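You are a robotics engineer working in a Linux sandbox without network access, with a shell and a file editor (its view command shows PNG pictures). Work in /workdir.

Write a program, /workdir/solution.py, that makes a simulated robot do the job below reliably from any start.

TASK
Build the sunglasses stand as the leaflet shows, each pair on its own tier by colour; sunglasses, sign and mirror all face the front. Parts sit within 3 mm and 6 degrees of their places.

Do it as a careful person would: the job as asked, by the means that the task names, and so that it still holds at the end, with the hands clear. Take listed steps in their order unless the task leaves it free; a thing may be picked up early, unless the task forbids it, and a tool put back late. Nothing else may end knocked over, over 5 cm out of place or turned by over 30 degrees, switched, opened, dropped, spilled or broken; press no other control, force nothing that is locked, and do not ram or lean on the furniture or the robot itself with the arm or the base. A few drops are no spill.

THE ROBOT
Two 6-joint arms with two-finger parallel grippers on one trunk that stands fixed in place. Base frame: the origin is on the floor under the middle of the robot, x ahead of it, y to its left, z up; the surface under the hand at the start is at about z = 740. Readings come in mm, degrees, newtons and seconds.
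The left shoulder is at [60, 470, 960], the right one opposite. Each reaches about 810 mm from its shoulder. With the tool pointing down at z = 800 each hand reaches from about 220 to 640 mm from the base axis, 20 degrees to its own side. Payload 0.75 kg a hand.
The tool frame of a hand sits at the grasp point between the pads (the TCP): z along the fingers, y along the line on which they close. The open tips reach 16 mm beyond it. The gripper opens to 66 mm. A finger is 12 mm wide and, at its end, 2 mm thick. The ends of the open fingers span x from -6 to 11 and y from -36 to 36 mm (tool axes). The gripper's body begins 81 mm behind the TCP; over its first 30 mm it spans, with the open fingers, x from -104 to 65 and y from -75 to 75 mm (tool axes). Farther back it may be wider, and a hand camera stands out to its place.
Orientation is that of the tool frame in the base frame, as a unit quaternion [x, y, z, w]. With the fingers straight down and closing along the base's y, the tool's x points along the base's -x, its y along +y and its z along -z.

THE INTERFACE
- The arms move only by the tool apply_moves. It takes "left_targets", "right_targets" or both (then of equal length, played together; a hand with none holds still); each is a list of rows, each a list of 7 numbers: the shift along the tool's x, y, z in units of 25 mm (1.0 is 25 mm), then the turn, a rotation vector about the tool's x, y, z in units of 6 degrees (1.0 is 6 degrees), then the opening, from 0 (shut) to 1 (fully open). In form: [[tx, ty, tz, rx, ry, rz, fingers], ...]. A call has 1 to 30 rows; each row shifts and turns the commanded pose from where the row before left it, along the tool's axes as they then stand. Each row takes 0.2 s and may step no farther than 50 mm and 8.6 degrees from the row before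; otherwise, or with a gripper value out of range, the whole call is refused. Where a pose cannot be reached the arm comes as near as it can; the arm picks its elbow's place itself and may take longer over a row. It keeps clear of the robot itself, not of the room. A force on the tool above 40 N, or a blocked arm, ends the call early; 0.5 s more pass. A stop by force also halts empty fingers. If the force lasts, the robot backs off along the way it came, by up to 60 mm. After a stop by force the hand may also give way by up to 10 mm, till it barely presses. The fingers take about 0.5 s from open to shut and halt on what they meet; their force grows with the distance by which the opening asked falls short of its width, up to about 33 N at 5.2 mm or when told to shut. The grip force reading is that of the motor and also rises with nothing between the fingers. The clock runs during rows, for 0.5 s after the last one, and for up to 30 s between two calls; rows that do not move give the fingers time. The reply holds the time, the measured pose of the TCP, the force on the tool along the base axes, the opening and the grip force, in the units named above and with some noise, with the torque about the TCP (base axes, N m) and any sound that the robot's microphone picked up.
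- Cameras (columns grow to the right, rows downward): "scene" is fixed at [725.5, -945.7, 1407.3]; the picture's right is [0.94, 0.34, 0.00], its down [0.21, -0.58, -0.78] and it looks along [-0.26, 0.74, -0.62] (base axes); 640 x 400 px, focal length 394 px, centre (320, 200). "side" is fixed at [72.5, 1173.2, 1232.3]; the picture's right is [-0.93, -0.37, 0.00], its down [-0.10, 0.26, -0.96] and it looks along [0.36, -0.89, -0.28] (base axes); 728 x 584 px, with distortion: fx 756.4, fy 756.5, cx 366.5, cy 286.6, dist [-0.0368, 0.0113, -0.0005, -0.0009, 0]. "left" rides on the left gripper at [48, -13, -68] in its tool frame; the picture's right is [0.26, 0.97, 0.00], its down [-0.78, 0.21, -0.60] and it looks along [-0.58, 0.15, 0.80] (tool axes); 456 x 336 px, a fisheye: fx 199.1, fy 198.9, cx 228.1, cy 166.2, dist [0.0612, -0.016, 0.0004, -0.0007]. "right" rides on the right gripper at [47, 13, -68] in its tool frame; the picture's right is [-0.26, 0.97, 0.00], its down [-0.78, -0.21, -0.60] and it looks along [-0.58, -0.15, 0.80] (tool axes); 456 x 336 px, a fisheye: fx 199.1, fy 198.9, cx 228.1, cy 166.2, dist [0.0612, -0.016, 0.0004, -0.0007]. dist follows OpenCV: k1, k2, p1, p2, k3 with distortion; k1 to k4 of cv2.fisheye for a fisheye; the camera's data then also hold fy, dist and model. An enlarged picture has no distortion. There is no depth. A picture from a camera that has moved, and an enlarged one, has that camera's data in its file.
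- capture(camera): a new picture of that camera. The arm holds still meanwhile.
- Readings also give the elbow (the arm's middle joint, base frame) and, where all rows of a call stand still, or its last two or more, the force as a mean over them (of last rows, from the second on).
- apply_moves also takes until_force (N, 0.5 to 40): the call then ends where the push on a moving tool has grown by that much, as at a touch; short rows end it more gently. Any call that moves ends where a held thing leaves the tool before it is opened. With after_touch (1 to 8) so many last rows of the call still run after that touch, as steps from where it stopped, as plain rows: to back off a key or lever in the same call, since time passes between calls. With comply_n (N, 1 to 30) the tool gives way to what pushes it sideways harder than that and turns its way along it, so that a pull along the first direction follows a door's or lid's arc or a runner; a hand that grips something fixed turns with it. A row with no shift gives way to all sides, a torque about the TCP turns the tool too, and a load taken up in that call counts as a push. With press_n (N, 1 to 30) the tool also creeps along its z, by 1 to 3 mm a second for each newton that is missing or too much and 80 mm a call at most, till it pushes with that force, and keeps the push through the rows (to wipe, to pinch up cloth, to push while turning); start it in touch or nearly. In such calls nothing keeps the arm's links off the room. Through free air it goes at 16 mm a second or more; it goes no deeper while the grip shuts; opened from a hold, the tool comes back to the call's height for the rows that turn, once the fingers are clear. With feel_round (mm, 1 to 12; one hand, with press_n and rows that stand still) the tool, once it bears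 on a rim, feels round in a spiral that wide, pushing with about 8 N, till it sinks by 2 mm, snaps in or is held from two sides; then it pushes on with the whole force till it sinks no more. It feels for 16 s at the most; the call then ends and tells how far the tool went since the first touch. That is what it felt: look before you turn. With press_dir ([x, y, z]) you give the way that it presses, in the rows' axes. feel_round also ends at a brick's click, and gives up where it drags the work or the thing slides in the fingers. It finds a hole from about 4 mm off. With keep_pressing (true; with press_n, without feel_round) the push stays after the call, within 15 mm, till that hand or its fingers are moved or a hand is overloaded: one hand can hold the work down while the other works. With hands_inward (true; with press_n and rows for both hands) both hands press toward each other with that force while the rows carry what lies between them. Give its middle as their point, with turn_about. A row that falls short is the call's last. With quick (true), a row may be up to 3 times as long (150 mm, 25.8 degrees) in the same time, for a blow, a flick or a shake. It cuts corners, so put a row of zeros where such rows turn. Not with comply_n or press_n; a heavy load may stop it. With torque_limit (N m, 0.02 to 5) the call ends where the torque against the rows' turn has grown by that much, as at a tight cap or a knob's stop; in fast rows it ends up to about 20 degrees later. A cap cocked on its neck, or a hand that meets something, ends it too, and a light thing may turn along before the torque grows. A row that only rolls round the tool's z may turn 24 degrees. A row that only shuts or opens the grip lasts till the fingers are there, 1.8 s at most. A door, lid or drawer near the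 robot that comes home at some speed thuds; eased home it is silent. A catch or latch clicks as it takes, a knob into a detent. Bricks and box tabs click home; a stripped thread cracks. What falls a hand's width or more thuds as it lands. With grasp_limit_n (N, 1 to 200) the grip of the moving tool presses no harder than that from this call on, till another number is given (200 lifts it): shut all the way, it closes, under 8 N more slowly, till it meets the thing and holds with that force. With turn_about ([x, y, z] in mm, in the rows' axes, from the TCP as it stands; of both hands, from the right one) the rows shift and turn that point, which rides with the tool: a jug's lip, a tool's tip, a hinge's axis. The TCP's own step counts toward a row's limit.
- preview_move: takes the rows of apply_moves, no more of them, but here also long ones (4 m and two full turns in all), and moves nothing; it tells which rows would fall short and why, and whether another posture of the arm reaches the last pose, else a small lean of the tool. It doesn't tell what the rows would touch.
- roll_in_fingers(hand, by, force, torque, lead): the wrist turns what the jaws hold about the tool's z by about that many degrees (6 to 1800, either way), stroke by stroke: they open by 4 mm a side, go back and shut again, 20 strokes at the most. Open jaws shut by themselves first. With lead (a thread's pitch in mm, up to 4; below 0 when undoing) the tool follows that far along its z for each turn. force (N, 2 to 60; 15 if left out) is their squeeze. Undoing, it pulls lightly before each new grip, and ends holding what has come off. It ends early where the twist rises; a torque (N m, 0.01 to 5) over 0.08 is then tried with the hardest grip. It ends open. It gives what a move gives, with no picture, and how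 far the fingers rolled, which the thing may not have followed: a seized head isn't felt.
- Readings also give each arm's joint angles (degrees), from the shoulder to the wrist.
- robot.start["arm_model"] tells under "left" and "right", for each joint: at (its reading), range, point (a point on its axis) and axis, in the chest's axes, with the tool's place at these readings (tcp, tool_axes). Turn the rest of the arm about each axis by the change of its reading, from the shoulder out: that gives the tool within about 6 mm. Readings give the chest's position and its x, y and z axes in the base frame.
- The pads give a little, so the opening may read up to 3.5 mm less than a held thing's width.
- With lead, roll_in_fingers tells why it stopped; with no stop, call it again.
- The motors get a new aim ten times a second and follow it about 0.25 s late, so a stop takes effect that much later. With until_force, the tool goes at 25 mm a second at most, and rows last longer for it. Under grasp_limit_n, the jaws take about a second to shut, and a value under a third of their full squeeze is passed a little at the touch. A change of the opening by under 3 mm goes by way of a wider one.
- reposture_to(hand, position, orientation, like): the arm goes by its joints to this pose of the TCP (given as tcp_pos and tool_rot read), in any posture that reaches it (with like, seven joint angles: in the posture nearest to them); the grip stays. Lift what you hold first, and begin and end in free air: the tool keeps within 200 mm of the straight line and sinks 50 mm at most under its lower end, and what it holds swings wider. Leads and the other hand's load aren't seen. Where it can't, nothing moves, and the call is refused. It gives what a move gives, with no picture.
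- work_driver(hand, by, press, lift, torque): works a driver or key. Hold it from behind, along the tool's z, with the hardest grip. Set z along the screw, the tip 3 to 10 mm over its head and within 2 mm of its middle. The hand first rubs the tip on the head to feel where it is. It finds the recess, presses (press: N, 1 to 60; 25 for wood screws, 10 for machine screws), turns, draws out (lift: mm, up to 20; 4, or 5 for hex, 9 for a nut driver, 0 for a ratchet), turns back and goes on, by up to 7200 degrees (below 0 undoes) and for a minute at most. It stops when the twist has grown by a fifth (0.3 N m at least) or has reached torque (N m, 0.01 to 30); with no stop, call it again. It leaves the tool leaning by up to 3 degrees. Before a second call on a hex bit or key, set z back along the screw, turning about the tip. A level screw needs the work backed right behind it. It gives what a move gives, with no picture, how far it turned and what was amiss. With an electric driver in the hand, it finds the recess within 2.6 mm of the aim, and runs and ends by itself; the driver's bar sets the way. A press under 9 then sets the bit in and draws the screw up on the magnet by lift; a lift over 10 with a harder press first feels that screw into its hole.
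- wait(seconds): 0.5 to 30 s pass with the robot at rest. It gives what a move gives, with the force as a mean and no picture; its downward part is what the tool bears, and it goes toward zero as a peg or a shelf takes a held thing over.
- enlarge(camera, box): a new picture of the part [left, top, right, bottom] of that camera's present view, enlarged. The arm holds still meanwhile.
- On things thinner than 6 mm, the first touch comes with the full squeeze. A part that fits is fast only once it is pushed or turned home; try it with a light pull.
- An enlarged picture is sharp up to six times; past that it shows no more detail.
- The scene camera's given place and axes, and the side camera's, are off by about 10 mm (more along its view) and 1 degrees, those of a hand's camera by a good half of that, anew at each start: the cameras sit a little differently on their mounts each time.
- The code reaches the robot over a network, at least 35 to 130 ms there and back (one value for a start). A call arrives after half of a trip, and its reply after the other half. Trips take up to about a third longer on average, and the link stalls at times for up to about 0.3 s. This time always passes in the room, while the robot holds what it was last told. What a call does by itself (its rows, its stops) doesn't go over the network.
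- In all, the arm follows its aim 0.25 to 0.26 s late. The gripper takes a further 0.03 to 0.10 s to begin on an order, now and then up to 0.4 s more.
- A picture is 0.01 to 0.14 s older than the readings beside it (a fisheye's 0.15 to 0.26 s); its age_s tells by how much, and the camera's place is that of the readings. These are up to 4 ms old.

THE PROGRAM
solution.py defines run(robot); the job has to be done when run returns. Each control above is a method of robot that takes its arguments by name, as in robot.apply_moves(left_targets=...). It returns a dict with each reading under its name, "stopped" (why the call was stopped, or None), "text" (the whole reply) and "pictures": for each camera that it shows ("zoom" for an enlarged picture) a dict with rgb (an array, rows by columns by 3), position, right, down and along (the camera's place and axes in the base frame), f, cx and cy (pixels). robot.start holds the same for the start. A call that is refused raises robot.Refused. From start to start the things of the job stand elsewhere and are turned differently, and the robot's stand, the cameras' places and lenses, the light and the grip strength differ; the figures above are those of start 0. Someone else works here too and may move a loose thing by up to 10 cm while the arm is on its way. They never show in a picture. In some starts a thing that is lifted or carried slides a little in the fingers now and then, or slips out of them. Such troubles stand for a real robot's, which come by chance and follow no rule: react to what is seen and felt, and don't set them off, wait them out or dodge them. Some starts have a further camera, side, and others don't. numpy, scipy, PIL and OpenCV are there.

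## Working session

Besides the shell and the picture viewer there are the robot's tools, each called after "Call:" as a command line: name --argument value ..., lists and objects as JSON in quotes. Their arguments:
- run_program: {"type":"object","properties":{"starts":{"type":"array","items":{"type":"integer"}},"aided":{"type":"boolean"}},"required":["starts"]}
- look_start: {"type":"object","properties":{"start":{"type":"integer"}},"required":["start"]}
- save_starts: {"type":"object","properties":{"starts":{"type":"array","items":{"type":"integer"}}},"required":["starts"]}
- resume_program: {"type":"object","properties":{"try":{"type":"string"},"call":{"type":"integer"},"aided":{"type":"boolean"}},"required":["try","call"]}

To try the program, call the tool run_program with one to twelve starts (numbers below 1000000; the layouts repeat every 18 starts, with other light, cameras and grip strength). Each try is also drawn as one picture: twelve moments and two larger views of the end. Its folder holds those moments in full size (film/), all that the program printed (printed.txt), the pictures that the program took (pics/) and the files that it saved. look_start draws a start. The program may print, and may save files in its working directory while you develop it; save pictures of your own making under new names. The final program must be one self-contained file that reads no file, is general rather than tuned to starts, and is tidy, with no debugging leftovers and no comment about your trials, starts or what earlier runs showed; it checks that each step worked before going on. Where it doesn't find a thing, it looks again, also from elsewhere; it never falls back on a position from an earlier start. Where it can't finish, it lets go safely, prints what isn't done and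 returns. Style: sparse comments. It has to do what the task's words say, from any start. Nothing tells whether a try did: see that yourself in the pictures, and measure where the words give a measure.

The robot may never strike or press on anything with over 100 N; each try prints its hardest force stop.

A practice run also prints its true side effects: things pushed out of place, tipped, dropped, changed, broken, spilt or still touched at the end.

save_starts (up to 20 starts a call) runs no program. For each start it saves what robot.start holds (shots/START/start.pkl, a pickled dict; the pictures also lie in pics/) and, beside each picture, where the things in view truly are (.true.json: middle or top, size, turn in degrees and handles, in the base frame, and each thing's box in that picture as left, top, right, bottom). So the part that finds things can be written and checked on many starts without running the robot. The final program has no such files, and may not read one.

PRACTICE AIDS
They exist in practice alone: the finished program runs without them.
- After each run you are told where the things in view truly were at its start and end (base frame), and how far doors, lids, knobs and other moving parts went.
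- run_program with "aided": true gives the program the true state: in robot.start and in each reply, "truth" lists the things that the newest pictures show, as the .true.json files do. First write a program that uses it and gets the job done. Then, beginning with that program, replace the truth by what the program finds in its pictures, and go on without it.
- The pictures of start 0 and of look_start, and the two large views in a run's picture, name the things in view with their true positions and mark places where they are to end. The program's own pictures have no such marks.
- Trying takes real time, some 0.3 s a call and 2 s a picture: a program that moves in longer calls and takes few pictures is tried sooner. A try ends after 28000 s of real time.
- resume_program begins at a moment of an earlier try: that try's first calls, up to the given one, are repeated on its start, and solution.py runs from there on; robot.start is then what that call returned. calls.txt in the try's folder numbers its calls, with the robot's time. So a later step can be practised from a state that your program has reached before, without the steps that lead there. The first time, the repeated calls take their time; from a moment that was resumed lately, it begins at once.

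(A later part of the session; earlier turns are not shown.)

```bash
cd /workdir; cat src/i_hands.py
```

```text
from h_cell import *  #D

# ---------------------------------------------------------------- picking and placing

GRIPS = {kind: Grips(kind) for kind in PINCHES}
HOVER = 55
IN_GRIP = np.array([0.7, 0.15, 0.7, 0.3, 1.5, 0.3])


def slip(before, after):
    """How far a held part has gone between the fingertips, and how far it has turned."""
    return norm(twist(pose(-PINCH) @ after @ inv(before) @ pose(PINCH)).reshape(2, 3), axis=1)


class Hands(Cell):
    """Picks parts up, slides them, sets them down and passes them from hand to hand."""

    def costs(self, kind, T, obstacles, rise=HOVER, only=True, away=raised):
        """What each grip of each arm costs on a part that lies at T."""
        grips, margin = GRIPS[kind], -3 * (self.setbacks > 3)
        costs = np.full((2, len(grips.costs)), np.inf)
        for arm, row, some in zip(self.arms, costs, np.broadcast_to(only, costs.shape)):
            row[some] = access(arm, T @ grips.poses[some], grips.openings[some], obstacles, rise, margin, away)
        return costs + grips.costs

    def watch(self, arm, part, *others, around=None):
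        points = np.r_[app(part.where(), part.shape.corners), frame(arm, app(part.where(), part.shape.centre), 35)]
        if around is not None:
            points = np.r_[points, app(around, lattice((-45, 45), (-45, 45), (-25, 10)))]
        return self.look(arm, points, part, *others)

    def find_in_hand(self, arm):
        """Looks for the held part where it may have slid down or turned between the fingers; tells whether it shows."""
        part, down, options = arm.held, -arm.tool()[2, :3] * [1, 0, 1], []
        pic, held = arm.zoom(frame(arm, app(arm.tool(), PINCH), 70)), part.T
        for far, turn in lattice((0, 12, 24, 36), (0, -20, 20, -40, 40)):
            self.put(part, pose(PINCH + far * down, spin(1, turn)) @ pose(-PINCH) @ held, 2 * SLID, arm)
            fit = self.fit(arm, pic, part)
            if fit.good and fit.score > 0.45 and fit.weakest > 0.22 and fit.strain < 3:
                options.append(((fit.score - 0.3) * np.sqrt(fit.extent), part.T, fit))
        _, T, fit = max(options, key=lambda option: option[0], default=(0, held, None))
        self.put(part, T, 2 * SLID, arm)
        if fit:
            self.absorb(arm, part, fit)
        dbg.log("INHAND", part.kind, slip(held, part.T), sorted(round(o[0], 1) for o in options)[::-1][:6], arm.width)  #D
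        dbg.looked(self, arm, pic, {part: self.fit(arm, pic, part)})  #D
        return bool(fit)

    def check_held(self, arm, *others, around=None):
        part, before = arm.held, arm.held.T
        self.blur([part], IN_GRIP)
        seen = self.watch(arm, part, *others, around=around)
        part.unseen = part not in seen and not (arm.width > 1 and self.find_in_hand(arm))
        if part.unseen:
            raise Trouble("the %s does not show in the hand" % part.kind)
        if slip(before, part.T).max() > 12:
            raise Trouble("the %s has slid in the fingers" % part.kind)
        return seen

    def close_on(self, part, arm, g, skew=0):
        """Takes the open hand the last way to a grip and shuts it; a skewed hand turns the part square to the pads."""
        grips = GRIPS[part.kind]
        grip, width, opening = grips.squared[g], grips.widths[g], arm.opening
        point = app(grip, PINCH)
        for _ in range(4):
            self.reach(arm, part.T @ about(point, skew, grips.pivot) @ grip, 0.3)
            miss = app(inv(part.T) @ arm.tool(), PINCH) - point
            dbg.log("  at grip", miss)  #D
            if norm(miss[:2]) < 2 and abs(miss[2]) < 1.2:
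                break
        arm.jaws(0)
        dbg.log("  width", arm.width, width)  #D
        if not -4.5 < arm.width - width < 2 + 0.4 * abs(skew) or arm.width < 1:
            arm.jaws(opening)
            raise Trouble("the fingers missed the %s" % part.kind)
        shift = app(inv(arm.tool()) @ part.T, point) - PINCH
        left = np.sign(skew) * np.clip(3 * (arm.width - width + 0.8), 0, abs(skew))
        doubt = np.array([2, 0.3, 2, 0.6, 2, 0.6]) + abs(skew) * np.array([0.05, 0.02, 0.03, 0.1, 0.05, 0.1])
        self.put(part, pose(shift * [1, 0, 1]) @ inv(about(point, left, grips.pivot) @ grip), doubt, arm)
        arm.held, arm.grip, arm.wide, part.unseen = part, g, opening, False

    def approach(self, part, arm, T):
        """Takes the hand to a pose over a part and makes sure that the part is there."""
        self.travel(arm, arm.joints(T))
        self.blur([part], on_table(1, 1))
        if part not in self.watch(arm, part):
            if not part.built:
                self.forget(part)
            raise Trouble("the %s is not where it was" % part.kind)

    def grasp(self, part, arm, g, skew=0, away=raised):
        """Takes the open hand to a part by sight and grips it."""
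        grips = GRIPS[part.kind]
        dbg.log("GRASP", part.kind, arm.name, g, part.T[:3, 3], "tilt", np.degrees(np.arcsin((part.T @ grips.poses[g])[2, 0])).round(), "skew", grips.skews[g], "at", app(grips.poses[g], PINCH))  #D
        grip = about(app(grips.poses[g], PINCH), skew) @ grips.poses[g]
        arm.opening = grips.openings[g] + 0.5 * abs(skew)
        self.approach(part, arm, away(part.T @ grip, HOVER))
        cost = access(arm, (part.T @ grip)[None], np.array([arm.opening]), self.obstacles(part), HOVER, -4, away)
        if np.isinf(cost[0]):
            raise Trouble("the %s has moved" % part.kind)
        self.reach(arm, away(part.T @ grip, 25))
        self.reach(arm, away(part.T @ grip, 5 + 0.4 * abs(grips.skews[g])))
        if part not in self.watch(arm, part) and part not in self.parts:
            raise Trouble("the %s has gone" % part.kind)
        self.close_on(part, arm, g, skew + grips.skews[g])

    def draw_out(self, arm):
        """Takes the part just gripped sideways from under whatever it would catch on when lifted."""
        part, tool = arm.held, arm.tool()
        points, obstacles = app(part.where(), part.shape.edges[::3, :3]), self.obstacles(self.the("holder"))

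        def gap(*shifts):
            return obstacles.distance(points + np.array(shifts)[:, None], table=False).min()

        def cost(shift):
            rising = gap(*(shift + np.outer(range(10, 91, 8), Z)))
            return norm(shift) + 12 * max(min(beside - 1, 5) - min(rising, gap(shift / 2 + 3 * Z)), 0)
        beside = gap(3 * Z)
        shifts = np.array([far * spin(2, way)[:, 0] for far, way in lattice((0, 15, 30, 45), range(0, 360, 30))])[11:]
        q, ease = reachable(arm, pose(shifts + 3 * Z) @ tool)
        free = (ease > -2) & (obstacles.clearance(arm, q, spheres(arm.width, arm), False) > 4)
        caught = part.kind not in SLOTS and cost(shifts[0]) > 15
        if caught and free.any() and norm(shift := min(shifts[free], key=cost)):
            dbg.log("DRAW", part.kind, shift, cost(shifts[0]), cost(shift))  #D
            self.lift(arm, 3, 0.3)
            self.reach(arm, pose(shift + 3 * Z) @ tool, 0.3)

    def pick(self, part, arm, g):
        self.grasp(part, arm, g)
        self.drawn.add(part.kind)
        if part.kind in SLOTS:
            self.jostle(2)
        self.draw_out(arm)
        self.lift(arm, HOVER - 10)
        self.check_held(arm)
        dbg.log("  held", twist(pose(-PINCH) @ part.T @ GRIPS[part.kind].squared[g] @ pose(PINCH)))  #D

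    def carry(self, arm, goal, pace=0.2, push=None):
        """Takes the held part to a pose; tells by how much the readings miss it."""
        self.reach(arm, goal @ inv(arm.held.T), pace, push)
        miss = twist(inv(goal) @ arm.held.where())
        dbg.log("  carry", " " if push is None else "T", miss, arm.force)  #D
        return miss

    def release(self, arm):
        part, T = arm.held, arm.held.where()
        arm.jaws(arm.wide)
        arm.held = None
        self.put(part, T, np.array([2, 2, 2, 1, 1, 1.5]))
        return part

    def drag(self, part, arm, g, goal, skew=0):
        """Slides a part over the table in the grip, without lifting it."""
        self.grasp(part, arm, g, skew)
        ahead = np.zeros(3)
        try:
            for _ in range(4):
                self.carry(arm, pose(ahead) @ goal, 0.15, 0)
                miss = (goal - part.where())[:3, 3] * [1, 1, 0]
                ahead += 0.8 * miss
                if norm(miss) < 4 or norm(ahead) > 40:
                    break
        finally:
            arm.relax()
            self.release(arm)
            height = TABLE + HOLDER_TOP * (part.kind in SLOTS)
            self.put(part, flat(*part.T[:2, 3], height, heading(part.T[:3, 0])), on_table(4, 4))
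            if part.kind in SLOTS:
                self.place_holder(part)
                self.jostle(1)
        self.lift(arm, HOVER)
        self.watch(arm, part)

    def pull(self, part, arm, hook, shift):
        """Dips the shut fingertips into a part's mortise and draws it over the table."""
        dbg.log("PULL", part.kind, arm.name, part.T[:3, 3], shift, (part.T @ hook)[:3, 2].round(2).tolist())  #D
        arm.opening = 0
        self.approach(part, arm, raised(part.T @ hook, HOVER))
        self.reach(arm, raised(part.T @ hook, 12))
        self.watch(arm, part)
        start = part.T
        for height in (3, 1):
            self.reach(arm, raised(start @ hook, height), 0.3)
        for way in (0, shift):
            self.reach(arm, pose(way - 7 * Z) @ start @ hook, 0.15, 0)
            dbg.log("  pull", twist(inv(start) @ arm.tool() @ inv(hook)), arm.force)  #D
        went = (arm.tool() - start @ hook)[:3, 3] * [1, 1, 0]
        self.put(part, pose(went) @ start, on_table(6, 8))
        self.lift(arm, HOVER)
        self.approach(part, arm, arm.tool())
        dbg.log("  pulled", (part.T - start)[:3, 3], twist(inv(start) @ part.T)[5])  #D
        if norm((part.T - start)[:3, 3]) < 20:
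            raise Trouble("the %s has not come nearer" % part.kind)

    def hold_again(self, arm, part, T):
        if part not in self.parts:
            self.parts.append(part)
            self.lost.pop()
        self.put(part, T, IN_GRIP, arm)
        arm.held = part

    def set_down(self, arm, goal):
        self.travel(arm, arm.joints(raised(goal, 35) @ inv(arm.held.T)))
        self.check_held(arm)
        self.carry(arm, raised(goal, 6))
        self.carry(arm, goal, push=0)
        hold, width = arm.held.T, arm.width
        part = self.release(arm)
        self.put(part, flat(*part.T[:2, 3], TABLE, heading(part.T[:3, 0])), on_table(3, 2))
        self.lift(arm, HOVER)
        if part not in self.watch(arm, part) and (part in self.parts or self.missing(part.kind)):
            arm.jaws(0)
            if abs(arm.width - width) < min(2, width - 1):
                self.hold_again(arm, part, hold)
                raise Trouble("the %s has come along on a finger" % part.kind)
            arm.jaws(arm.wide)

    def meeting(self, giver, costs):
        """A pose in the air for the held part and a grip on it for the other hand, given what each grip costs."""
        part, taker, obstacles = giver.held, self.other(giver), self.obstacles()
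        grips, own = GRIPS[part.kind], spheres(giver.wide, giver)
        own = Obstacles([], (app(inv(part.T), own[:, :3]), own[:, 3]), ROOM[:0])
        hands = np.array([spheres(opening, taker) for opening in grips.openings])
        gaps = own.distance(app(behind(grips.poses, np.array([[0], [20], [45]])), hands[..., :3]), hands[..., 3]).min(0)
        costs = np.where((gaps > 7) & (grips.skews == 0), costs + 2 * np.maximum(25 - gaps, 0), np.inf)
        T = pose(RNG.uniform((300, -200, 850), (540, 200, 1150), (5000, 3)), Rotation.random(5000, RNG).as_matrix())

        def effort(arm, tools):
            q, ease = reachable(arm, behind(tools, np.array([[0], [45]])))
            ease = np.where(abs(q[0] - q[1]).max(1) < 30, ease.min(0), -1)
            return q, np.where(ease > 3, 1.5 * np.maximum(20 - ease, 0) + 15 * (1 + tools[:, 2, 2]), np.inf)

        q, cost = effort(giver, T @ inv(part.T))
        rows = np.flatnonzero(np.isfinite(cost))
        rows = rows[obstacles.clearance(giver, q[:, rows], self.hand(giver)).min(0) > 35]
        best = (np.inf,)
        for g in np.argsort(costs)[:60]:
            if costs[g] < best[0]:
                other_q, total = effort(taker, T[rows] @ grips.poses[g])
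                total += cost[rows] + costs[g]
                for i in np.argsort(total)[:6]:
                    arms = Obstacles([], limb(giver, q[0, rows[i]], spheres(giver.wide, giver)[-len(BODY):]))
                    if (total[i] < best[0] and obstacles.clearance(taker, other_q[:, i], hands[g]).min() > 35
                            and arms.clearance(taker, other_q[:, i], hands[g][-len(BODY):]).min() > 25):
                        best = total[i], q[0, rows[i]], g
        if np.isinf(best[0]):
            raise Trouble("no way to pass the %s to the other hand" % part.kind)
        dbg.log("PASS", part.kind, giver.name, round(best[0]), "gap", gaps[best[2]].round(), giver.tool(best[1])[:3, 3], "at", app(grips.poses[best[2]], PINCH))  #D
        return best[1:]

    def hand_over(self, giver, costs):
        part, taker = giver.held, self.other(giver)
        q, g = self.meeting(giver, costs)
        self.travel(giver, q)
        self.check_held(giver)
        hold, grip, taker.opening = part.T, GRIPS[part.kind].poses[g], GRIPS[part.kind].openings[g]
        self.put(part, part.where(), np.array([5, 5, 5, 2, 2, 2]))
        giver.held = None
        try:
            self.travel(taker, taker.joints(behind(part.T @ grip, 45)), False)
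            for distance in (22, 4):
                if part not in self.watch(taker, part):
                    raise Trouble("the %s does not show in the other hand" % part.kind)
                self.reach(taker, behind(part.T @ grip, distance), 0.3)
            self.close_on(part, taker, g)
        except Trouble:
            self.hold_again(giver, part, hold)
            self.reach(taker, behind(taker.tool(), 25))
            raise
        giver.jaws(giver.wide)
        self.reach(giver, behind(giver.tool(), 45), 0.3)
        self.travel(giver, giver.home, False)
        self.check_held(taker)
```

```bash
cd /workdir; cat src/j_job.py
```

```text
from i_join import *  #D

# ---------------------------------------------------------------- the job

RESTAGE, HANDOVER = 50, 110
OVERHANG = Shape().block(0, 30.5, 0, 60, 166, 145, 1, 1, ANY).done()  # where the tiers stand over the table


def stand_at(T):
    poses = [T]
    for _, parent, place, _ in STEPS[1:]:
        poses.append(poses[parent] @ pose(place))
    return [(SHAPES[step[0]], T) for step, T in zip(STEPS, poses)]


def turns(kind):
    return np.array([np.eye(4), HALF_TURN][:2 if SHAPES[kind].period == 180 else 1])


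def track_between(start, end):
    n = 2 + int(norm((end - start)[:3, 3]) / 25)
    return pose(np.linspace(start[:3, 3], end[:3, 3], n), start[:3, :3])


def ferrying(site):
    """Whether the stand leaves free the stretch of table that both arms reach."""
    return norm(site[:2, 3] - [330, 0]) > 230


def detours(kind, placing, ferry):
    """What it costs each arm to get on from each grip: by setting the part down, and by passing it over."""
    grips, onward = GRIPS[kind], placing
    for _ in range(3):
        taken = onward + np.where(grips.skews, np.inf, grips.costs)
        passed = np.array([np.where(grips.shareable, costs, np.inf).min(1) for costs in taken[::-1]]) + HANDOVER
        retaken = np.where(grips.upright, taken, np.inf).min(None if ferry else 1, keepdims=True)
        parked = np.where(grips.upright, retaken + RESTAGE, np.inf) + np.zeros((2, 1))
        onward = np.min([placing, parked, passed], 0)
    return parked, passed


class Job(Joiner):
    def __init__(self, robot):
        super().__init__(robot)
        self.site, self.mishaps = None, (Trouble, robot.Refused, ValueError)

    def loose(self, kind=None):
        return [p for p in self.parts if not p.built and p.kind in PINCHES and kind in (None, p.kind)]

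    def fixtures(self, more=()):
        return Obstacles([(p.shape, p.T) for p in self.parts if p.kind in FIXTURES] + [*more])

    def placing(self, kind, goal, obstacles, depth):
        """What each grip of each arm costs at the goal."""
        grips = GRIPS[kind]
        costs = [self.costs(kind, T, obstacles, depth + 30, grips.firm) for T in goal @ turns(kind)]
        return np.min(costs, 0) - grips.costs

    def in_the_way(self, site):
        """The things that stand on the plinth's way to the site, too near it, or where the tiers will hang over."""
        plinth = self.the("plinth")

        def gap(part):
            local = app(inv(track_between(plinth.T, site)), app(part.T, part.shape.edges[::6, :3]))
            gaps = norm(np.maximum(abs(local[..., :2]) - [60, 86], 0), axis=-1)
            under = norm(np.maximum(abs(local[-1] - OVERHANG.centre) - OVERHANG.halves[0], 0), axis=-1).min()
            return min(gaps[1:].min() - 10, (gaps[-1] - np.where(local[-1, :, 2] > 40, 35, 0)).min(),
                       under - 18 * (part.kind in PINCHES))
        staying = norm((site - plinth.T)[:3, 3]) < 1
        return [part for part in self.parts if part is not plinth and gap(part) < (-9 if staying else 0)]

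    def choose_site(self):
        """Where the stand is easiest to build. The plinth is too heavy to lift, so it keeps its heading."""
        here, fixtures, taking = self.the("plinth").T, self.fixtures(), {}
        for kind, grips in GRIPS.items():
            costs = np.array([self.costs(kind, part.T, fixtures, only=grips.upright | grips.firm)
                              for part in self.loose(kind)])
            regrip = np.where(np.isfinite(costs.min(2, keepdims=True)) & (kind not in SLOTS), RESTAGE, np.inf)
            costs = np.minimum(np.where(grips.firm, costs - grips.costs, np.inf), regrip)
            taking[kind] = [np.minimum(costs, transfer).mean(0) + grips.costs
                            for transfer in (HANDOVER + ROUGH, HANDOVER + ROUGH if kind in SLOTS else RESTAGE + 20)]

        def effort(site):
            cost = sum(30 if part.kind in MOVABLE else np.inf for part in self.in_the_way(site))
            corners = app(site, SHAPES["plinth"].corners)
            if site is not here and (corners[:, 0].min() < 245 or self.within(corners) < -25):
                return np.inf
            return cost + 40 * (site is not here) + 0.1 * norm((site - here)[:3, 3])
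        best, chosen, movable = np.inf, None, np.isfinite(self.costs("plinth", here, fixtures).min())
        spots = lattice(range(330, 520, 30), range(-170, 200, 30))
        for _ in range(2):
            sites = [here] + [pose((x, y, TABLE), here[:3, :3]) for x, y in spots if movable and x >= 330]
            for cost, site in sorted(((effort(site), site) for site in sites), key=lambda pair: pair[0]):
                stand = stand_at(site)
                for n in (18, 1, 3, 13, 4, 14, 5, 15, 17, 2, 16):
                    if cost < best:
                        kind, _, _, depth = STEPS[n]
                        placing = self.placing(kind, stand[n][1], self.fixtures(stand[:n]), depth)
                        cost += (placing + taking[kind][int(ferrying(site))]).min()
                if cost < best:
                    best, chosen = cost, site
            if chosen is None:
                raise Trouble("there is no place where the arms can build the stand")
            spots = chosen[:2, 3] + lattice((-12, 0, 12), (-12, 0, 12))
        dbg.log("SITE", chosen[:2, 3], heading(here[:3, 0]), best)  #D
        return chosen

    def park(self, arm, onward=None):
        """Sets the held part down on a free spot, off the site, from which it can be taken on its onward way."""
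        part, grips, plinth = arm.held, GRIPS[arm.held.kind], self.the("plinth")
        onward = np.tile(np.where(grips.firm, 0, np.inf), (2, 1)) if onward is None else onward
        onward = np.where(grips.upright & (grips.skews == 0), onward, np.inf)
        track = [(plinth.shape, T) for T in track_between(plinth.T, self.site)] if plinth else []
        now, later = self.obstacles(), self.obstacles(more=[*stand_at(self.site), (OVERHANG, self.site), *track])
        tips = spheres(arm.wide)[:2 * len(FINGER)]
        z = TABLE + max(1 - (app(inv(part.T), tips[:, :3])[:, 2] - 1.25 * tips[:, 3]).min(), 0)
        spots = pose(RNG.uniform((290, -700, z), (680, 500, z), (6000, 3)), spin(2, RNG.uniform(0, 360, 6000)))
        spots = spots[reachable(arm, spots @ inv(part.T))[1] > 6]
        ahead = onward + grips.costs + 20 * (1 + grips.poses[:, 2, 2])
        ahead = np.min([np.where(reachable(self.arms[a], spots @ grips.poses[g])[1] > 8, ahead[a, g], np.inf)
                        for a in (0, 1) for g in np.argsort(ahead[a])[:12]], 0)
        outline = app(spots, part.shape.edges[::len(part.shape.edges) // 40, :3])
        room = np.where(outline[..., 0].min(1) > self.bounds[0][0], later.distance(outline, table=False), 0)
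        if part.shuns:
            room[norm((spots - part.shuns.T)[:, :2, 3], axis=1) < 250] = 0
        bound = 0.02 * norm((spots - part.where())[:, :2, 3], axis=1) + np.where(room > 14, 0.8 * (50 - room), np.inf)
        bound -= 1.5 * np.minimum(self.within(outline), 0)
        best, chosen = np.inf, None
        for n, i in enumerate(np.argsort(bound + ahead)[:200]):
            cost = bound[i] + access(arm, (spots[i] @ inv(part.T))[None], np.array([arm.wide]), now, HOVER)[0]
            if cost < best and (n < 15 or chosen is None):
                retaking = self.costs(part.kind, raised(spots[i], TABLE - z), later, only=np.isfinite(onward))
                cost += (retaking + onward).min()
                best, chosen = (cost, spots[i]) if cost < best else (best, chosen)
        if chosen is None:
            raise Trouble("there is no room to set the %s down" % part.kind)
        dbg.log("PARK", part.kind, chosen[:2, 3], round(best), self.within(app(chosen, part.shape.corners)).round(), app(chosen, part.shape.corners)[:, 1].max().round())  #D
        self.set_down(arm, chosen)

    def holding(self):
        """The arm that holds a part which can be set down, if any."""
        return next((arm for arm in self.arms if arm.held and GRIPS[arm.held.kind].upright[arm.grip]), None)

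    def busy(self):
        """What it costs each arm to take hold of something."""
        return np.array([[np.inf if arm.held else 0] for arm in self.arms])

    def blockers(self, part, price, *spared):
        """The fewest loose parts that have to go for a fair price, which is reckoned without the parts it is given."""
        gone = [p for p in self.loose() if p is not part and p not in spared and p.kind in MOVABLE]
        fair = price(gone).min() + 2 * RESTAGE
        if np.isinf(fair):
            self.unsure += [part] * (part.kind in MOVABLE)
            raise Trouble("the %s is out of reach" % part.kind)
        if price([]).min() < fair:
            return []
        for other in sorted(gone, key=lambda p: -norm((p.T - part.T)[:3, 3])):
            if price([p for p in gone if p is not other]).min() < fair:
                gone.remove(other)
        for other in gone:
            other.shuns = part
        dbg.log("BLOCKERS", part.kind, [p.kind for p in gone])  #D
        return gone

    def draw_in(self, part, price):
        """Pulls a flat part that is too far out for any grip to where its price is fair; tells whether it did."""
        arm = min(self.arms, key=lambda arm: norm(arm.shoulder - part.T[:3, 3]))
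        if part.kind not in MORTISES or part.T[2, 2] < 0.99 or arm.held:
            return False
        tools, obstacles, options = hooks(part.kind), self.obstacles(part), []
        for far, turn in lattice((45, 70, 95), (0, -30, 30)):
            shift = far * spin(2, heading(arm.shoulder - part.T[:3, 3]) + turn)[:, 0]
            track = track_between(part.T, pose(shift) @ part.T)
            costs = np.max([access(arm, T @ tools, np.zeros(len(tools)), obstacles, HOVER) for T in track], 0)
            room = obstacles.distance(app(track, part.shape.edges[::4, :3]), table=False).min()
            options.append((costs.min() + price(shift) + 0.2 * far + 5 * max(5 - room, 0), costs.argmin(), shift))
        cost, i, shift = min(options, key=lambda option: option[0])
        if np.isfinite(cost):
            self.pull(part, arm, tools[i], shift)
        return np.isfinite(cost)

    def take(self, parts, onward=None, *spared):
        """Picks up the one of these parts that costs least, with what each grip costs afterwards, or one in its way."""
        def price(part, gone=(), shift=(0, 0, 0)):
            ahead = np.where(GRIPS[part.kind].upright, 0, np.inf) if onward is None else onward
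            costs = self.costs(part.kind, pose(shift) @ part.T, self.obstacles(part, *gone), only=np.isfinite(ahead))
            return costs + ahead + self.busy()
        part = min(parts, key=lambda p: min(price(p).min(), 1000 + price(p, self.loose()).min()))
        if np.isinf(price(part, self.loose()).min()) and self.draw_in(part, lambda shift: price(part, (), shift).min()):
            return self.take(parts, onward, *spared)
        blockers = self.blockers(part, lambda gone: price(part, gone), *spared)
        if blockers:
            return self.take(blockers, None, part, *spared)
        poses = GRIPS[part.kind].poses
        costs = price(part) + 8 * self.setbacks * RNG.random(len(poses))
        for a, g in part.failed:
            costs[a] += 15 * (abs(poses - poses[g]) < [0.25, 0.25, 0.25, 8]).all((1, 2))
        a, g = np.argwhere(costs == costs.min())[0]
        part.failed.append((a, g))
        self.pick(part, self.arms[a], g)
        part.failed.clear()

    def set_aside(self, parts):
        if not self.holding():
            self.take(parts)
        self.park(self.holding())

    def cut_off(self):
        """The loose parts that the growing stand would keep the hands from."""
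        stand, kinds = stand_at(self.site), [step[0] for step in STEPS]

        def price(part, steps):
            return self.costs(part.kind, part.T, self.fixtures(stand[:steps]), only=GRIPS[part.kind].upright).min()
        return [part for part in self.loose() if part.kind not in SLOTS
                and price(part, len(kinds) - 1 - kinds[::-1].index(part.kind)) > price(part, len(self.stand)) + RESTAGE]

    def bring(self, kind, goal, depth):
        """Gets a part of this kind into a hand so that it can go to the goal; tells the arm and the part's turn."""
        grips, ferry = GRIPS[kind], ferrying(self.site)
        for _ in range(10):
            if (arm := self.holding()) and arm.held.kind != kind:
                self.park(arm)
                continue
            arm = next((arm for arm in self.arms if arm.held), None)
            if arm and arm.held.kind != kind:
                self.put_away(arm)
                raise Trouble("a hand had to be freed for the %s" % kind)
            bare = self.placing(kind, goal, self.obstacles(*self.loose()), depth)

            def price(gone):
                costs = self.placing(kind, goal, self.obstacles(*gone), depth)
                return costs[np.isfinite(bare).any(1)].min(1, initial=np.inf).sum()
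            if not arm and (blockers := self.blockers(self.stand[0], price)):
                self.take(blockers)
                self.park(self.holding())
                continue
            placing = self.placing(kind, goal, self.obstacles(), depth)
            parked, passed = detours(kind, placing, ferry)
            onward = np.min([placing, parked, passed], 0)
            if not (arm or self.loose(kind)):
                raise Trouble("the %s has gone" % kind)
            if not arm:
                self.take([part for part in self.loose(kind) if part.parent] or self.loose(kind), onward)
                continue
            a, g = self.arms.index(arm), arm.grip
            T = raised(goal, 2.5) @ turns(kind) @ inv(arm.held.T)
            direct = access(arm, T, np.full(len(T), arm.wide), self.obstacles(), depth + 30, -3)
            firm = grips.firm[g] and slip(inv(grips.squared[g]), arm.held.T)[0] < 10
            if firm and direct.min() < min(parked[a, g], passed[a, g], 1000) + 20:
                return arm, turns(kind)[direct.argmin()]
            if parked[a, g] < passed[a, g]:
                self.park(arm, np.minimum(placing, passed))
            else:
                self.hand_over(arm, onward[1 - a] + grips.costs)
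        raise Trouble("no way to bring the %s" % kind)

    def turn_holder(self):
        """Where the sign or the mirror is out of reach, the holder is turned and drawn in a little by the sign."""
        sign, holder, grips = self.the("sign"), self.the("holder"), GRIPS["sign"]
        others, apart = self.obstacles(sign), self.obstacles(*map(self.the, ("holder", *SLOTS)))

        def price(move):
            around = self.obstacles(*self.loose(), holder, more=[(SHAPES["holder"], move @ holder.T)])
            return sum(self.costs(kind, move @ self.the(kind).T, around, only=GRIPS[kind].firm).min() for kind in SLOTS)
        if price(np.eye(4)) < 75:
            return
        options, arm = [], min(self.arms, key=lambda arm: norm(arm.shoulder - sign.T[:3, 3]))
        for skew, far, turn in lattice((0, -10, 10, -20, 20), (0, 15, 30), (0, -45, 45)):
            turned = about(sign.T[:3, 3], skew)
            move = pose(far * spin(2, heading(arm.shoulder - sign.T[:3, 3]) + turn)[:, 0]) @ turned
            cost = sum(access(arm, T @ sign.T @ grips.poses, grips.openings + 0.5 * abs(skew), others, HOVER)
                       for T in (turned, move)) + np.where(grips.firm, 0, np.inf)
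            room = apart.distance(app(move @ holder.T, holder.shape.edges[:, :3]), table=False)
            total = price(move) + 0.3 * (cost.min() + far + abs(skew)) + 5 * max(5 - room, 0)
            options.append((total, cost.argmin(), move, skew))
        cost, g, move, skew = min(options, key=lambda option: option[0])
        dbg.log("HOLDER", price(np.eye(4)), cost, skew, (move @ holder.T - holder.T)[:2, 3])  #D
        if cost < price(np.eye(4)):
            self.drag(sign, arm, g, move @ sign.T, skew)
            self.scan(raised(holder.T, 40)[:3, 3], 240, span=0.4)

    def lay_plinth(self):
        plinth = self.the("plinth")

        def price(gone=()):
            costs = np.maximum.accumulate([self.costs("plinth", T, self.obstacles(plinth, *gone)) for T in track])
            return costs[1:] + 20 * np.arange(len(track) - 1)[::-1, None, None] + self.busy()
        self.site = self.choose_site()
        for _ in range(16):
            track = track_between(plinth.T, self.site)
            if self.holding() or self.in_the_way(self.site):
                self.set_aside(self.in_the_way(self.site))
            elif norm((self.site - plinth.T)[:3, 3]) < 10:
                break
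            elif blockers := self.blockers(plinth, price):
                self.set_aside(blockers)
            else:
                i, a, g = np.argwhere((costs := price()) == costs.min())[0]
                self.drag(plinth, self.arms[a], g, track[i + 1])
                self.site = self.choose_site()
        plinth.built, self.site = True, plinth.T
        self.stand.append(plinth)

    def add_part(self, kind, parent, place, depth):
        dbg.checkpoint(self, kind)  #D
        parent, plinth = self.stand[parent], self.stand[0]
        place = (np.eye(4) if parent.T[:3, 0] @ plinth.T[:3, 0] > 0 else HALF_TURN) @ pose(place)
        arm, turn = self.bring(kind, parent.T @ place, depth)
        self.insert(arm, parent, place @ turn, depth)

    def review(self):
        """Sunglasses may creep while the stand grows, so each pair is looked at once more; tells what is amiss."""
        faults = []
        for part in [part for part in self.stand[::-1] if "sunglasses" in part.kind]:
            taps, seen = [], self.inspect(part)
            while seen and not seated(part, 5, 2.1) and len(taps) < 4 and self.reseat(part, aim := lead(taps)):
                seen = self.inspect(part)
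                taps.append((aim, misfit(part)[:2]))
            if not (seen and seated(part, 5, 3)):
                faults.append("the %s do not lie right" % part.kind)
        return ", ".join(faults)

    def put_away(self, arm):
        """Lets go of the held part just over a free spot, and upright if the grip allows."""
        part, obstacles = arm.held, self.obstacles()
        level = inv(part.T)[:3, :3] if GRIPS[part.kind].upright[arm.grip] else pointing(0, 0)
        T = pose(RNG.uniform((300, -660, TABLE), (640, 500, TABLE), (2000, 3)),
                 spin(2, RNG.uniform(0, 360, 2000)) @ level)
        lowest = app(T[0], self.hand(arm)[:, :3])[:, 2] - self.hand(arm)[:, 3]
        T = raised(T, TABLE - lowest.min() + (8 if part.unseen else 4))
        q, ease = reachable(arm, raised(T, np.array([[0], [60]])))
        T, q = T[ease.min(0) > 8], q[0, ease.min(0) > 8]
        ground = app(T @ part.T, part.shape.edges[::len(part.shape.edges) // 60, :3]) * [1, 1, 0] + (TABLE + 5) * Z
        room = np.min([obstacles.distance(ground, table=False), self.within(ground),
                       obstacles.clearance(arm, q, self.hand(arm), False)], 0)
        T = T[(0.02 * norm((T - arm.tool())[:, :2, 3], axis=1) - room).argmin()]
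        dbg.log("PUTAWAY", part.kind, (T @ part.T)[:3, 3], room.max())  #D
        self.travel(arm, arm.joints(raised(T, 60)))
        self.reach(arm, T, 0.3)
        self.forget(part)
        arm.jaws(min(arm.width + 30, OPEN))
        self.lift(arm, 80)

    def look_again(self, arm):
        """Tells whether the held part shows against another background."""
        self.travel(arm, arm.home)
        arm.held.unseen = not (self.find_in_hand(arm) or arm.held in self.watch(arm, arm.held))
        return not arm.held.unseen

    def recover(self):
        """After a mishap: finds out what the hands hold, lifts them clear and looks for what is missing."""
        for arm in self.arms:
            if arm.held:
                arm.jaws(0)
                if arm.width < 1:
                    self.forget(arm.held)
            if self.obstacles().clearance(arm, arm.q[None], self.hand(arm))[0] < 25:
                self.back_off(arm)
            if arm.held and (self.setbacks == 5 or arm.held.unseen and not self.look_again(arm)):
                self.put_away(arm)
        if self.astray:
            self.find_stand()
            self.astray, self.site = False, self.stand[0].T
            if len(self.stand) == 1:
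                self.stand.pop().built = False
        if self.setbacks == 3 and (arm := self.holding()):
            self.park(arm)

    def back_off(self, arm):
        """Draws the hand away by the clearer way: straight up or, if it is empty, along the fingers."""
        def gap(away):
            q = arm.joints(away(arm.tool(), np.array([8, 16, 28, 45])))
            return self.obstacles().clearance(arm, q, self.hand(arm)).sum()
        away = raised if arm.held else max(raised, behind, key=gap)
        self.reach(arm, away(arm.tool(), 45), 0.3, partly=True)

    def advance(self):
        """Takes the next step of the leaflet."""
        if not self.stand:
            if not self.drawn & set(SLOTS):
                self.turn_holder()
            return self.lay_plinth()
        for _ in range(8):
            if any(arm.held for arm in self.arms) or not (parts := self.cut_off()):
                break
            self.set_aside(parts)
        self.add_part(*STEPS[len(self.stand)])

    def build(self):
        """Works through the job, recovering from setbacks; tells why it gave up, if it did."""
        furthest = 0
        while self.setbacks < 9:
            try:
                if self.setbacks:
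                    self.recover()
                if not self.bounds:
                    self.survey()
                    dbg.save(self, "survey")  #D
                    dbg.checkpoint(self, "start")  #D
                self.find_missing()
                if lacking := [kind for kind in PINCHES if self.missing(kind)]:
                    return "not found: " + ", ".join(lacking)
                if len(self.stand) == len(STEPS):
                    dbg.checkpoint(self, "review")  #D
                    return self.review()
                self.advance()
                if len(self.stand) > furthest:
                    furthest, self.setbacks = len(self.stand), 0
            except self.mishaps as trouble:
                dbg.log("TROUBLE", trouble, "" if isinstance(trouble, Trouble) else dbg.trace())  #D
                self.setbacks, reason = self.setbacks + 1, str(trouble)
                print("Setback:", reason)
        return reason

    def withdraw(self):
        for arm in self.arms:
            try:
                if arm.held:
                    self.put_away(arm)
                if self.obstacles().clearance(arm, arm.q[None], self.hand(arm))[0] < 25:
                    self.back_off(arm)
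                self.travel(arm, arm.home, False)
            except self.mishaps as trouble:
                print("While withdrawing:", trouble)


def run(robot):
    robot = dbg.Counted(robot)  #D
    job = Job(robot)
    reason = job.build()
    job.withdraw()
    dbg.save(job)  #D
    if reason:
        left = ", ".join(step[0] for step in STEPS[len(job.stand):])
        print("Not done: %s. Still to fit: %s." % (reason, left or "nothing"))
```

```bash
cd /workdir; cat src/i_join.py; cat src/dbg.py; cat dev/res.py dev/tp.py
```

```text
from i_hands import *  #D

# ---------------------------------------------------------------- joining

PLAY = {"beam": (0.3, 0.3, 0.1, 0.15, 0.15, 1.3), "sign": (0.3, 0.3, 0.2, 1.5, 0.3, 0.3),
        "mirror": (0.3, 0.3, 0.2, 1.5, 0.3, 0.6), "sunglasses": (1, 1, 0.3, 0.4, 0.4, 0.8)}

TENON_LIGHT = {"temple bar": 0.4, "grooved bar": 0.76}  # the least brightness of a tenon's top against the bar's own


def play_of(part):
    return np.array(PLAY.get(part.kind.split()[-1], (0.25, 0.25, 0.1, 0.2, 0.2, 0.9)))


def misfit(part):
    return twist(inv(part.parent.T @ part.place) @ part.where())


def seated(part, depth, slack=1.6):
    """Sunglasses lie loose in their groove; the other parts are guided once they are well in."""
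    miss = abs(misfit(part))
    if "sunglasses" in part.kind:
        return norm(miss[:2]) < slack and miss[2] < 2.8 and miss[3:].max() < 4
    return norm(miss[:2]) < 3.5 and miss[2] < min(0.4 * depth, 5) and miss[3:].max() < 6


def lead(taps):
    """The aim that offsets the part's drift in earlier taps, each given by its aim and by where the part came down."""
    return np.clip(sum((aim - down for aim, down in taps), np.zeros(2)) / (len(taps) + 0.7), -2, 2)


def next_aim(taps):
    """Where the hole most likely is after these failed taps."""
    spots = lattice(*[np.linspace(-4, 4, 25)] * 2)

    def near(points, sigma):
        return np.exp(-0.5 * (norm(spots - points, axis=-1) / sigma) ** 2)
    chance = np.prod([near(0, 1.2)] + [1 - 0.8 * near(down, 1.1) for _, down in taps], 0)
    return spots[(near(spots[:, None], 1.1) @ chance).argmax()] + lead(taps)


class Joiner(Hands):
    """Fits parts into the stand."""

    def __init__(self, robot):
        super().__init__(robot)
        self.stand, self.astray = [], False

    def loosen(self):
        """After a touch each part of the stand may lie anywhere within its play."""
        offsets = [np.clip(misfit(part), -2 * play_of(part), 2 * play_of(part)) for part in self.stand[1:]]
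        self.blur(self.stand[:1], on_table(0.7, 0.3))
        for part, offset in zip(self.stand[1:], offsets):
            kept = 1 if "sunglasses" in part.kind else 0.6
            self.tie(part, part.parent, part.place @ nudge(kept * offset), play_of(part))

    def squared(self, T, limit):
        """The pose T turned about its upright, by no more than the limit, to run with the plinth."""
        turn = (heading((inv(T) @ self.stand[0].T)[:3, 0]) + 90) % 180 - 90
        return T @ flat(0, 0, 0, np.clip(turn, -limit, limit))

    def peek(self, arm, goal, height, parent):
        """The posture beside the goal from which the camera sees most of what is to take the held part."""
        points = app(parent.T, parent.shape.edges[:, :3])
        points = points[np.argsort(norm(points - goal[:3, 3] - 15 * Z, axis=1))[:200:2]]
        shifts = np.r_[[0 * X], 45 * spin(2, np.arange(0, 360, 45))[:, :, 0]] + height * Z
        T = goal @ pose(shifts) @ inv(arm.held.T)
        q, ease = reachable(arm, T)
        solids = np.r_[moved(arm.held.shape.screen, arm.held.T), fingers(arm.width, -60).screen]
        shows = [1 - hidden(app(inv(t @ arm.eye()), points), moved(solids, inv(arm.eye()))).mean() for t in T]
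        free = (ease > 0) & (self.obstacles().clearance(arm, q, self.hand(arm)) > 12)
        return q[np.argmax(np.where(free, shows, 0) + 0.05 * (np.arange(len(q)) == 0))]

    def lower(self, arm, goal, heights):
        """Comes down over a pose without ever rising, as a joint that turns back first loses its way."""
        height = (arm.held.where() - goal)[2, 3]
        for i, step in enumerate([*heights, heights[-1], heights[-1]]):
            miss = self.carry(arm, raised(goal, min(step, height - 0.7)))
            height = (arm.held.where() - goal)[2, 3]
            if i >= len(heights) - 1 and (norm(miss[:2]) < 0.9 or height < heights[-1] - 1.2):
                break

    def enter_slot(self, arm, goal, depth):
        """Dips one corner of a tab into its slot, slides it against two walls and rights it there."""
        half = TABS[arm.held.kind]

        def leaning(signs, x, y, z, pitch, roll):
            corner = np.r_[signs * half, -depth]
            R = spin(1, signs[0] * np.degrees(pitch / half[0] / 2)) @ spin(0, -signs[1] * roll)
            return goal @ pose(np.r_[signs * (half + [x, y]), z], R) @ pose(-corner)

        def ease(signs):
            q, ease = reachable(arm, np.array([leaning(signs, *stage) for stage in stages]) @ inv(arm.held.T))
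            return min(ease.min(), self.obstacles().clearance(arm, q[:1], spheres(arm.width, arm))[0])

        stages = ((-4, -half[1], 0, 8, 20), (-4, -half[1], -2.5, 8, 20), (-4, 1.5, -4, 8, 16), (-4, 1, -4.5, 8, 3),
                  (2.5, 0.5, -5, 8, 0), (1.5, 0, -8, 4, 0))
        signs = max(lattice((1, -1), (1, -1)), key=ease)
        self.lower(arm, leaning(signs, *stages[0]), (8, 3))
        for stage in stages[1:]:
            self.carry(arm, leaning(signs, *stage), 0.1, 0)

    def lay_on(self, arm, aim):
        """Nothing guides sunglasses, so they are brought by sight to just over their place; tells whether they are."""
        part, aim = arm.held, np.r_[aim, 0, 0, 0, 0]
        for _ in range(3):
            for _ in range(5):
                miss = self.carry(arm, raised(part.parent.T @ part.place @ nudge(aim), 1.4))
                if norm(miss[:2]) < 0.65 and abs(miss[2]) < 1:
                    break
            self.check_held(arm, part.parent, around=part.parent.T @ part.place)
            miss = misfit(part) - aim
            dbg.log("  lay", miss, aim[:2])  #D
            if norm(miss[:2]) < 0.9 and miss[2] < 3:
                break
        return norm(miss[:2]) < 2 and miss[2] < 3.5

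    def tenon_shows(self, arm, bar):
        """Whether a tenon fills the bar's hole. The readings cannot tell, as the beam tips under a bar."""
        pic = arm.zoom(app(bar.where(), lattice((-45, 45), (-25, 25), (0, 15))))
        self.age(arm)
        self.blur([bar], IN_GRIP)
        self.track(arm, pic, bar)
        T = self.predict(arm, bar)[0]

        def light(x, z):
            points = app(T, lattice((x - 1, x, x + 1), (-1, 0, 1), (z,)))
            return np.median(sample(pic.colour, pic.project(points)[None])[..., 0]) + 1e-3
        ratio = max(min(light(5.5 * end, z) / light(11.5 * end, 10) for end in (1, -1)) for z in (9.3, 8))
        dbg.log("  tenon %.2f" % ratio)  #D
        return ratio > TENON_LIGHT[bar.kind]

    def press_home(self, arm, depth):
        """Follows up a part that has touched down; tells whether it went home."""
        part = arm.held
        parent, place = part.parent, part.place
        if misfit(part)[2] > max(depth - 2.5, 3):
            return False
        goal = self.squared(self.squared(parent.T, 1.5 * ("bar" in part.kind)) @ place, 1)
        for push in (1, 3, 5):
            if self.carry(arm, goal, 0.12, push)[2] < 2:
                break
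        dbg.log("  home %.1f" % misfit(part)[2])  #D
        return self.tenon_shows(arm, part) if "bar" in part.kind else misfit(part)[2] < 4

    def go_in(self, arm, depth, aim):
        """One try at putting the held part in; tells whether it went home, and where it came down."""
        part = arm.held
        goal = self.squared(part.parent.T @ part.place, 0.4)
        if "sunglasses" in part.kind:
            self.lower(arm, goal @ pose((*aim, 0)), (10, 6.5))
            return self.lay_on(arm, aim), aim
        if part.kind in TABS:
            self.enter_slot(arm, goal @ pose((*2.2 * aim, 0)), depth)
            return self.press_home(arm, depth), aim
        if "bar" in part.kind:  # a beam that tips takes its tenon outward
            goal = goal @ pose(0.4 * unit(part.place[:3, 3] * Y) @ part.place[:3, :3])
        self.lower(arm, goal @ pose((*aim, 0)), (depth + 5.5, depth + 3))
        down = (inv(goal) @ part.where())[:2, 3]
        self.carry(arm, raised(goal @ pose((*aim, 0)), max(depth - 5, 0)), 0.1, 0)
        return self.press_home(arm, depth), down

    def let_go(self, arm, depth):
        """Opens the hand and looks whether the part sits in its place; if not, grips it again."""
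        part, g, score, tool = arm.held, arm.grip, arm.held.score, arm.tool()
        self.release(arm)
        part.built = True
        self.stand.append(part)
        for rise in (28, 55):
            self.reach(arm, raised(tool, rise), partly=True)
            self.loosen()
            self.blur([part], np.array([1, 1, 1, 1, 1, 1]))
            seen = part in self.watch(arm, part, part.parent, around=part.parent.T @ part.place)
            dbg.log("  RESULT", part.kind, seen, "%.2f %.2f" % (part.score, score), misfit(part))  #D
            clear = seen and (depth > 30 or part.score > 0.72 * min(score, 0.6))
            if clear and seated(part, depth) and ("bar" not in part.kind or self.tenon_shows(arm, part)):
                self.reach(arm, raised(tool, HOVER + 5), partly=True)
                return True
        self.stand.pop().built = False
        if not seen or abs(misfit(part)[3:]).max() > 8:
            self.put(part, raised(part.parent.T @ part.place, depth / 2), np.array([2, 2, 3, 2, 2, 2]))
        self.reach(arm, raised(part.T @ GRIPS[part.kind].poses[g], 8))
        self.close_on(part, arm, g)
        return False

    def check_over(self, arm):
        """Looks at the held part and at its place on the stand."""
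        part = arm.held
        self.loosen()
        return any(seen.built for seen in self.check_held(arm, part.parent, around=part.parent.T @ part.place))

    def insert(self, arm, parent, place, depth):
        """Fits the held part at its place in the parent's frame."""
        part, taps, loose = arm.held, [], "sunglasses" in arm.held.kind
        part.parent, part.place = parent, place
        for attempt in range(12):
            if attempt % 4 == 0:
                self.travel(arm, self.peek(arm, parent.T @ place, depth + 28, parent))
                if not self.check_over(arm):
                    self.astray = True
                    raise Trouble("the stand is not where it was")
                self.carry(arm, raised(parent.T @ place, depth + 20), 0.5)
            self.carry(arm, raised(parent.T @ place, depth + 10))
            self.check_held(arm, parent, around=parent.T @ place)
            dbg.checkpoint(self, "enter")  #D
            aim = lead(taps) if loose else next_aim(taps)
            home, down = self.go_in(arm, depth, aim)
            dbg.log("  try", attempt, home, aim, down)  #D
            if home and self.let_go(arm, depth):
                return
            taps.append((aim, misfit(part)[:2] if loose and home else down))
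            self.lift(arm, depth + 18 - misfit(part)[2], 0.3)
            self.loosen()
        raise Trouble("the %s does not go in" % part.kind)

    def inspect(self, part):
        """Looks at a part of the stand from several sides; tells whether it showed."""
        seen = 0
        self.blur([part], on_table(2, 1))
        for slope, skip, arm in itertools.product((60, 35), (0, 3), self.arms):
            if seen < 2 and self.view(app(part.T, 25 * Z), 210, slope, skip, [arm]):
                seen += part in self.watch(arm, part, part.parent)
        dbg.log("INSPECT", part.kind, seen, misfit(part))  #D
        return seen > 0

    def reseat(self, part, aim):
        """Grips sunglasses that have crept and lays them anew; tells whether a hand could get at them."""
        grips = GRIPS[part.kind]
        costs = self.costs(part.kind, part.T, self.obstacles(part), only=grips.widths > 5, away=behind)
        if np.isinf(costs.min()):
            return False
        a, g = np.argwhere(costs == costs.min())[0]
        dbg.log("RESEAT", part.kind, costs.min())  #D
        arm = self.arms[a]
        self.grasp(part, arm, g, away=behind)
        try:
            self.check_held(arm, part.parent)
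            self.lay_on(arm, aim)
        finally:
            self.release(arm)
            self.reach(arm, behind(arm.tool(), HOVER), 0.3, partly=True)
        return True

    def find_stand(self):
        """Finds the plinth afresh, should it have been moved, and with it all that stands on it."""
        plinth, parts = self.stand[0], self.parts
        for skip in range(3):
            if not (arm := self.view(plinth.T[:3, 3], 380, 25 * skip, skip)):
                continue
            pic = arm.zoom(frame(arm, plinth.T[:3, 3], 210))
            self.age(arm)
            self.parts = [part for part in parts if not part.built]
            found = self.search(arm, pic, [("plinth", np.eye(4))], in_workspace)
            self.parts = parts
            if found:
                dbg.log("STAND", twist(inv(plinth.T) @ found[0].T))  #D
                self.tie(plinth, found[0], np.eye(4), np.zeros(6))
                for part in self.stand[1:]:
                    self.tie(part, part.parent, part.place, play_of(part))
                return
        self.blur(self.stand, on_table(10, 4))
        self.scan(plinth.T[:3, 3], 300, 50)
import pickle, time, os, numpy as np, cv2
ON = os.path.basename(os.path.dirname(os.getcwd())) == 'runs'
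N = [0]; SHOT = [0]; MOVES = []; LOOKS = []; T0 = time.time()
def log(*a):
    if ON:
        with open('log.txt', 'a') as f: print('%4d' % (time.time() - T0), *a, file=f)
    else: print(*a)
np.set_printoptions(precision=1, suppress=True, linewidth=170)
def overlay(W, arm, pic, parts, name):
    import d_vision as D
    im = pic.rgb.copy()
    for p, col in parts:
        tr = D.Trace(pic, p.shape, W.predict(arm, p)[0], W.screens(arm, p), 3, 400)
        for u, v in tr.uv: cv2.circle(im, (int(round(u * 8)), int(round(v * 8))), 4, col, -1, cv2.LINE_AA, 3)
    os.makedirs('o', exist_ok=True); cv2.imwrite('o/%s.jpg' % name, im[..., ::-1], [cv2.IMWRITE_JPEG_QUALITY, 90])
def short(k): return k.replace(' sunglasses', '').replace('temple bar', 'tbar').replace('grooved bar', 'gbar')
def looked(W, arm, pic, fits):
    JOB[0] = W
    if not ON: return
    N[0] += 1
    log('L%d' % N[0], arm.name[0], ' '.join('%s%s[%.2f %.2f %.2f n%d s%.1f]' % ('' if f.good else '!', short(p.kind), f.score, f.weakest, f.fill, f.n, f.strain) for p, f in fits.items()))
    overlay(W, arm, pic, [(p, (0, 255, 0) if f.good else (255, 0, 0)) for p, f in fits.items()], '%03d' % N[0])
    LOOKS.append(dict(n=N[0], shot=SHOT[0] - 1, arm=arm.name, f=pic.f, c=pic.c, white=pic.white, C=arm.camera(), eye=arm.eye(), width=arm.width, q=arm.q, parts=[(p.kind, p.where(), bool(p.hand), p.built, (fits[p].score, fits[p].n) if p in fits else (0, 0)) for p in W.parts]))
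def found(W, arm, pic, parts):
    if not ON: return
    log('  found', ' '.join('%s%s %.2f' % (short(p.kind), p.T[:2, 3].round(), p.score) for p in parts))
    log('  tried', ' '.join('%s%s[%.2f %.2f %.2f]' % (short(k), T[:2, 3].round(), f.score, f.weakest, f.fill) for f, k, T in W.tried if f.score > .25))
    if parts: overlay(W, arm, pic, [(p, (0, 255, 255) if p in parts else (0, 255, 0)) for p in W.parts if p.hand in (None, arm)], '%03d' % N[0])
def moved(arm, start, sent, path):
    MOVES.append(dict(arm=arm.name, start=start, sent=sent, path=np.array(path), cmd=arm.command, q=arm.q, force=arm.force, tau=arm.weight(arm.q), look=N[0]))
def save(W, name='state'):
    if not ON: return
    pickle.dump(dict(parts=[(p.kind, p.T, p.built) for p in W.parts], cal=[a.cal for a in W.arms], moves=MOVES, looks=LOOKS), open(name + '.pkl', 'wb'))

CALLS = [0]; LIMIT = [4500]; JOB = [None]
class Counted:
    def __init__(s, r): s.r = r; s.start = r.start; s.Refused = r.Refused
    def __getattr__(s, n):
        f = getattr(s.r, n)
        def g(**k):
            if time.time() - T0 > LIMIT[0]: save(JOB[0]); raise SystemExit('time limit')
            CALLS[0] += 1; out = f(**k)
            if out.get('stopped') or k.get('press_n'): log('  REPLY', out['stopped'], '|', ' '.join(l for l in out['text'].split('\n') if not l.startswith(('left_', 'right_', 'chest', 'time')))[:330])
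            return out
        return g
def checkpoint(job, label=''):
    if not ON: return
    robot = job.arms[0].robot; shapes = [p.shape for p in job.parts]
    mis = job.mishaps; job.mishaps = None
    for a in job.arms: a.robot = None
    for p in job.parts: p.shape = None
    os.makedirs('ck', exist_ok=True); pickle.dump(job, open('ck/%d.pkl' % CALLS[0], 'wb'))
    job.mishaps = mis
    for a in job.arms: a.robot = robot
    for p, s in zip(job.parts, shapes): p.shape = s
    log('CHECKPOINT', CALLS[0], label)
def restore(robot, run, call):
    import c_parts
    job = pickle.load(open('/workdir/runs/%s/ck/%d.pkl' % (run, call), 'rb')); CALLS[0] = call
    for a in job.arms: a.robot = Counted(robot) if robot else None
    job.mishaps = (c_parts.Trouble, ValueError) + ((robot.Refused,) if robot else ())
    for p in job.parts: p.shape = c_parts.SHAPES[p.kind]; p.failed = []
    return job
def trace():
    import traceback; return traceback.format_exc()
from j_job import *
def run(robot):
    r,c=open('/workdir/dev/res.txt').read().split()
    job=dbg.restore(robot,r,int(c))
    print(job.build()); job.withdraw(); dbg.save(job)
from j_job import *
def run(robot):
    robot=dbg.Counted(robot); job=Job(robot); job.survey()
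    for kind in MORTISES:
        part=max(job.loose(kind),key=lambda p:norm(p.T[:3,3]-job.arms[0].shoulder))
        try: print(kind, part.T[:3,3], job.draw_in(part,lambda s:abs(norm(s)-70)), part.T[:3,3])
        except Trouble as t: print(t); job.recover()
    job.withdraw(); dbg.save(job)
```

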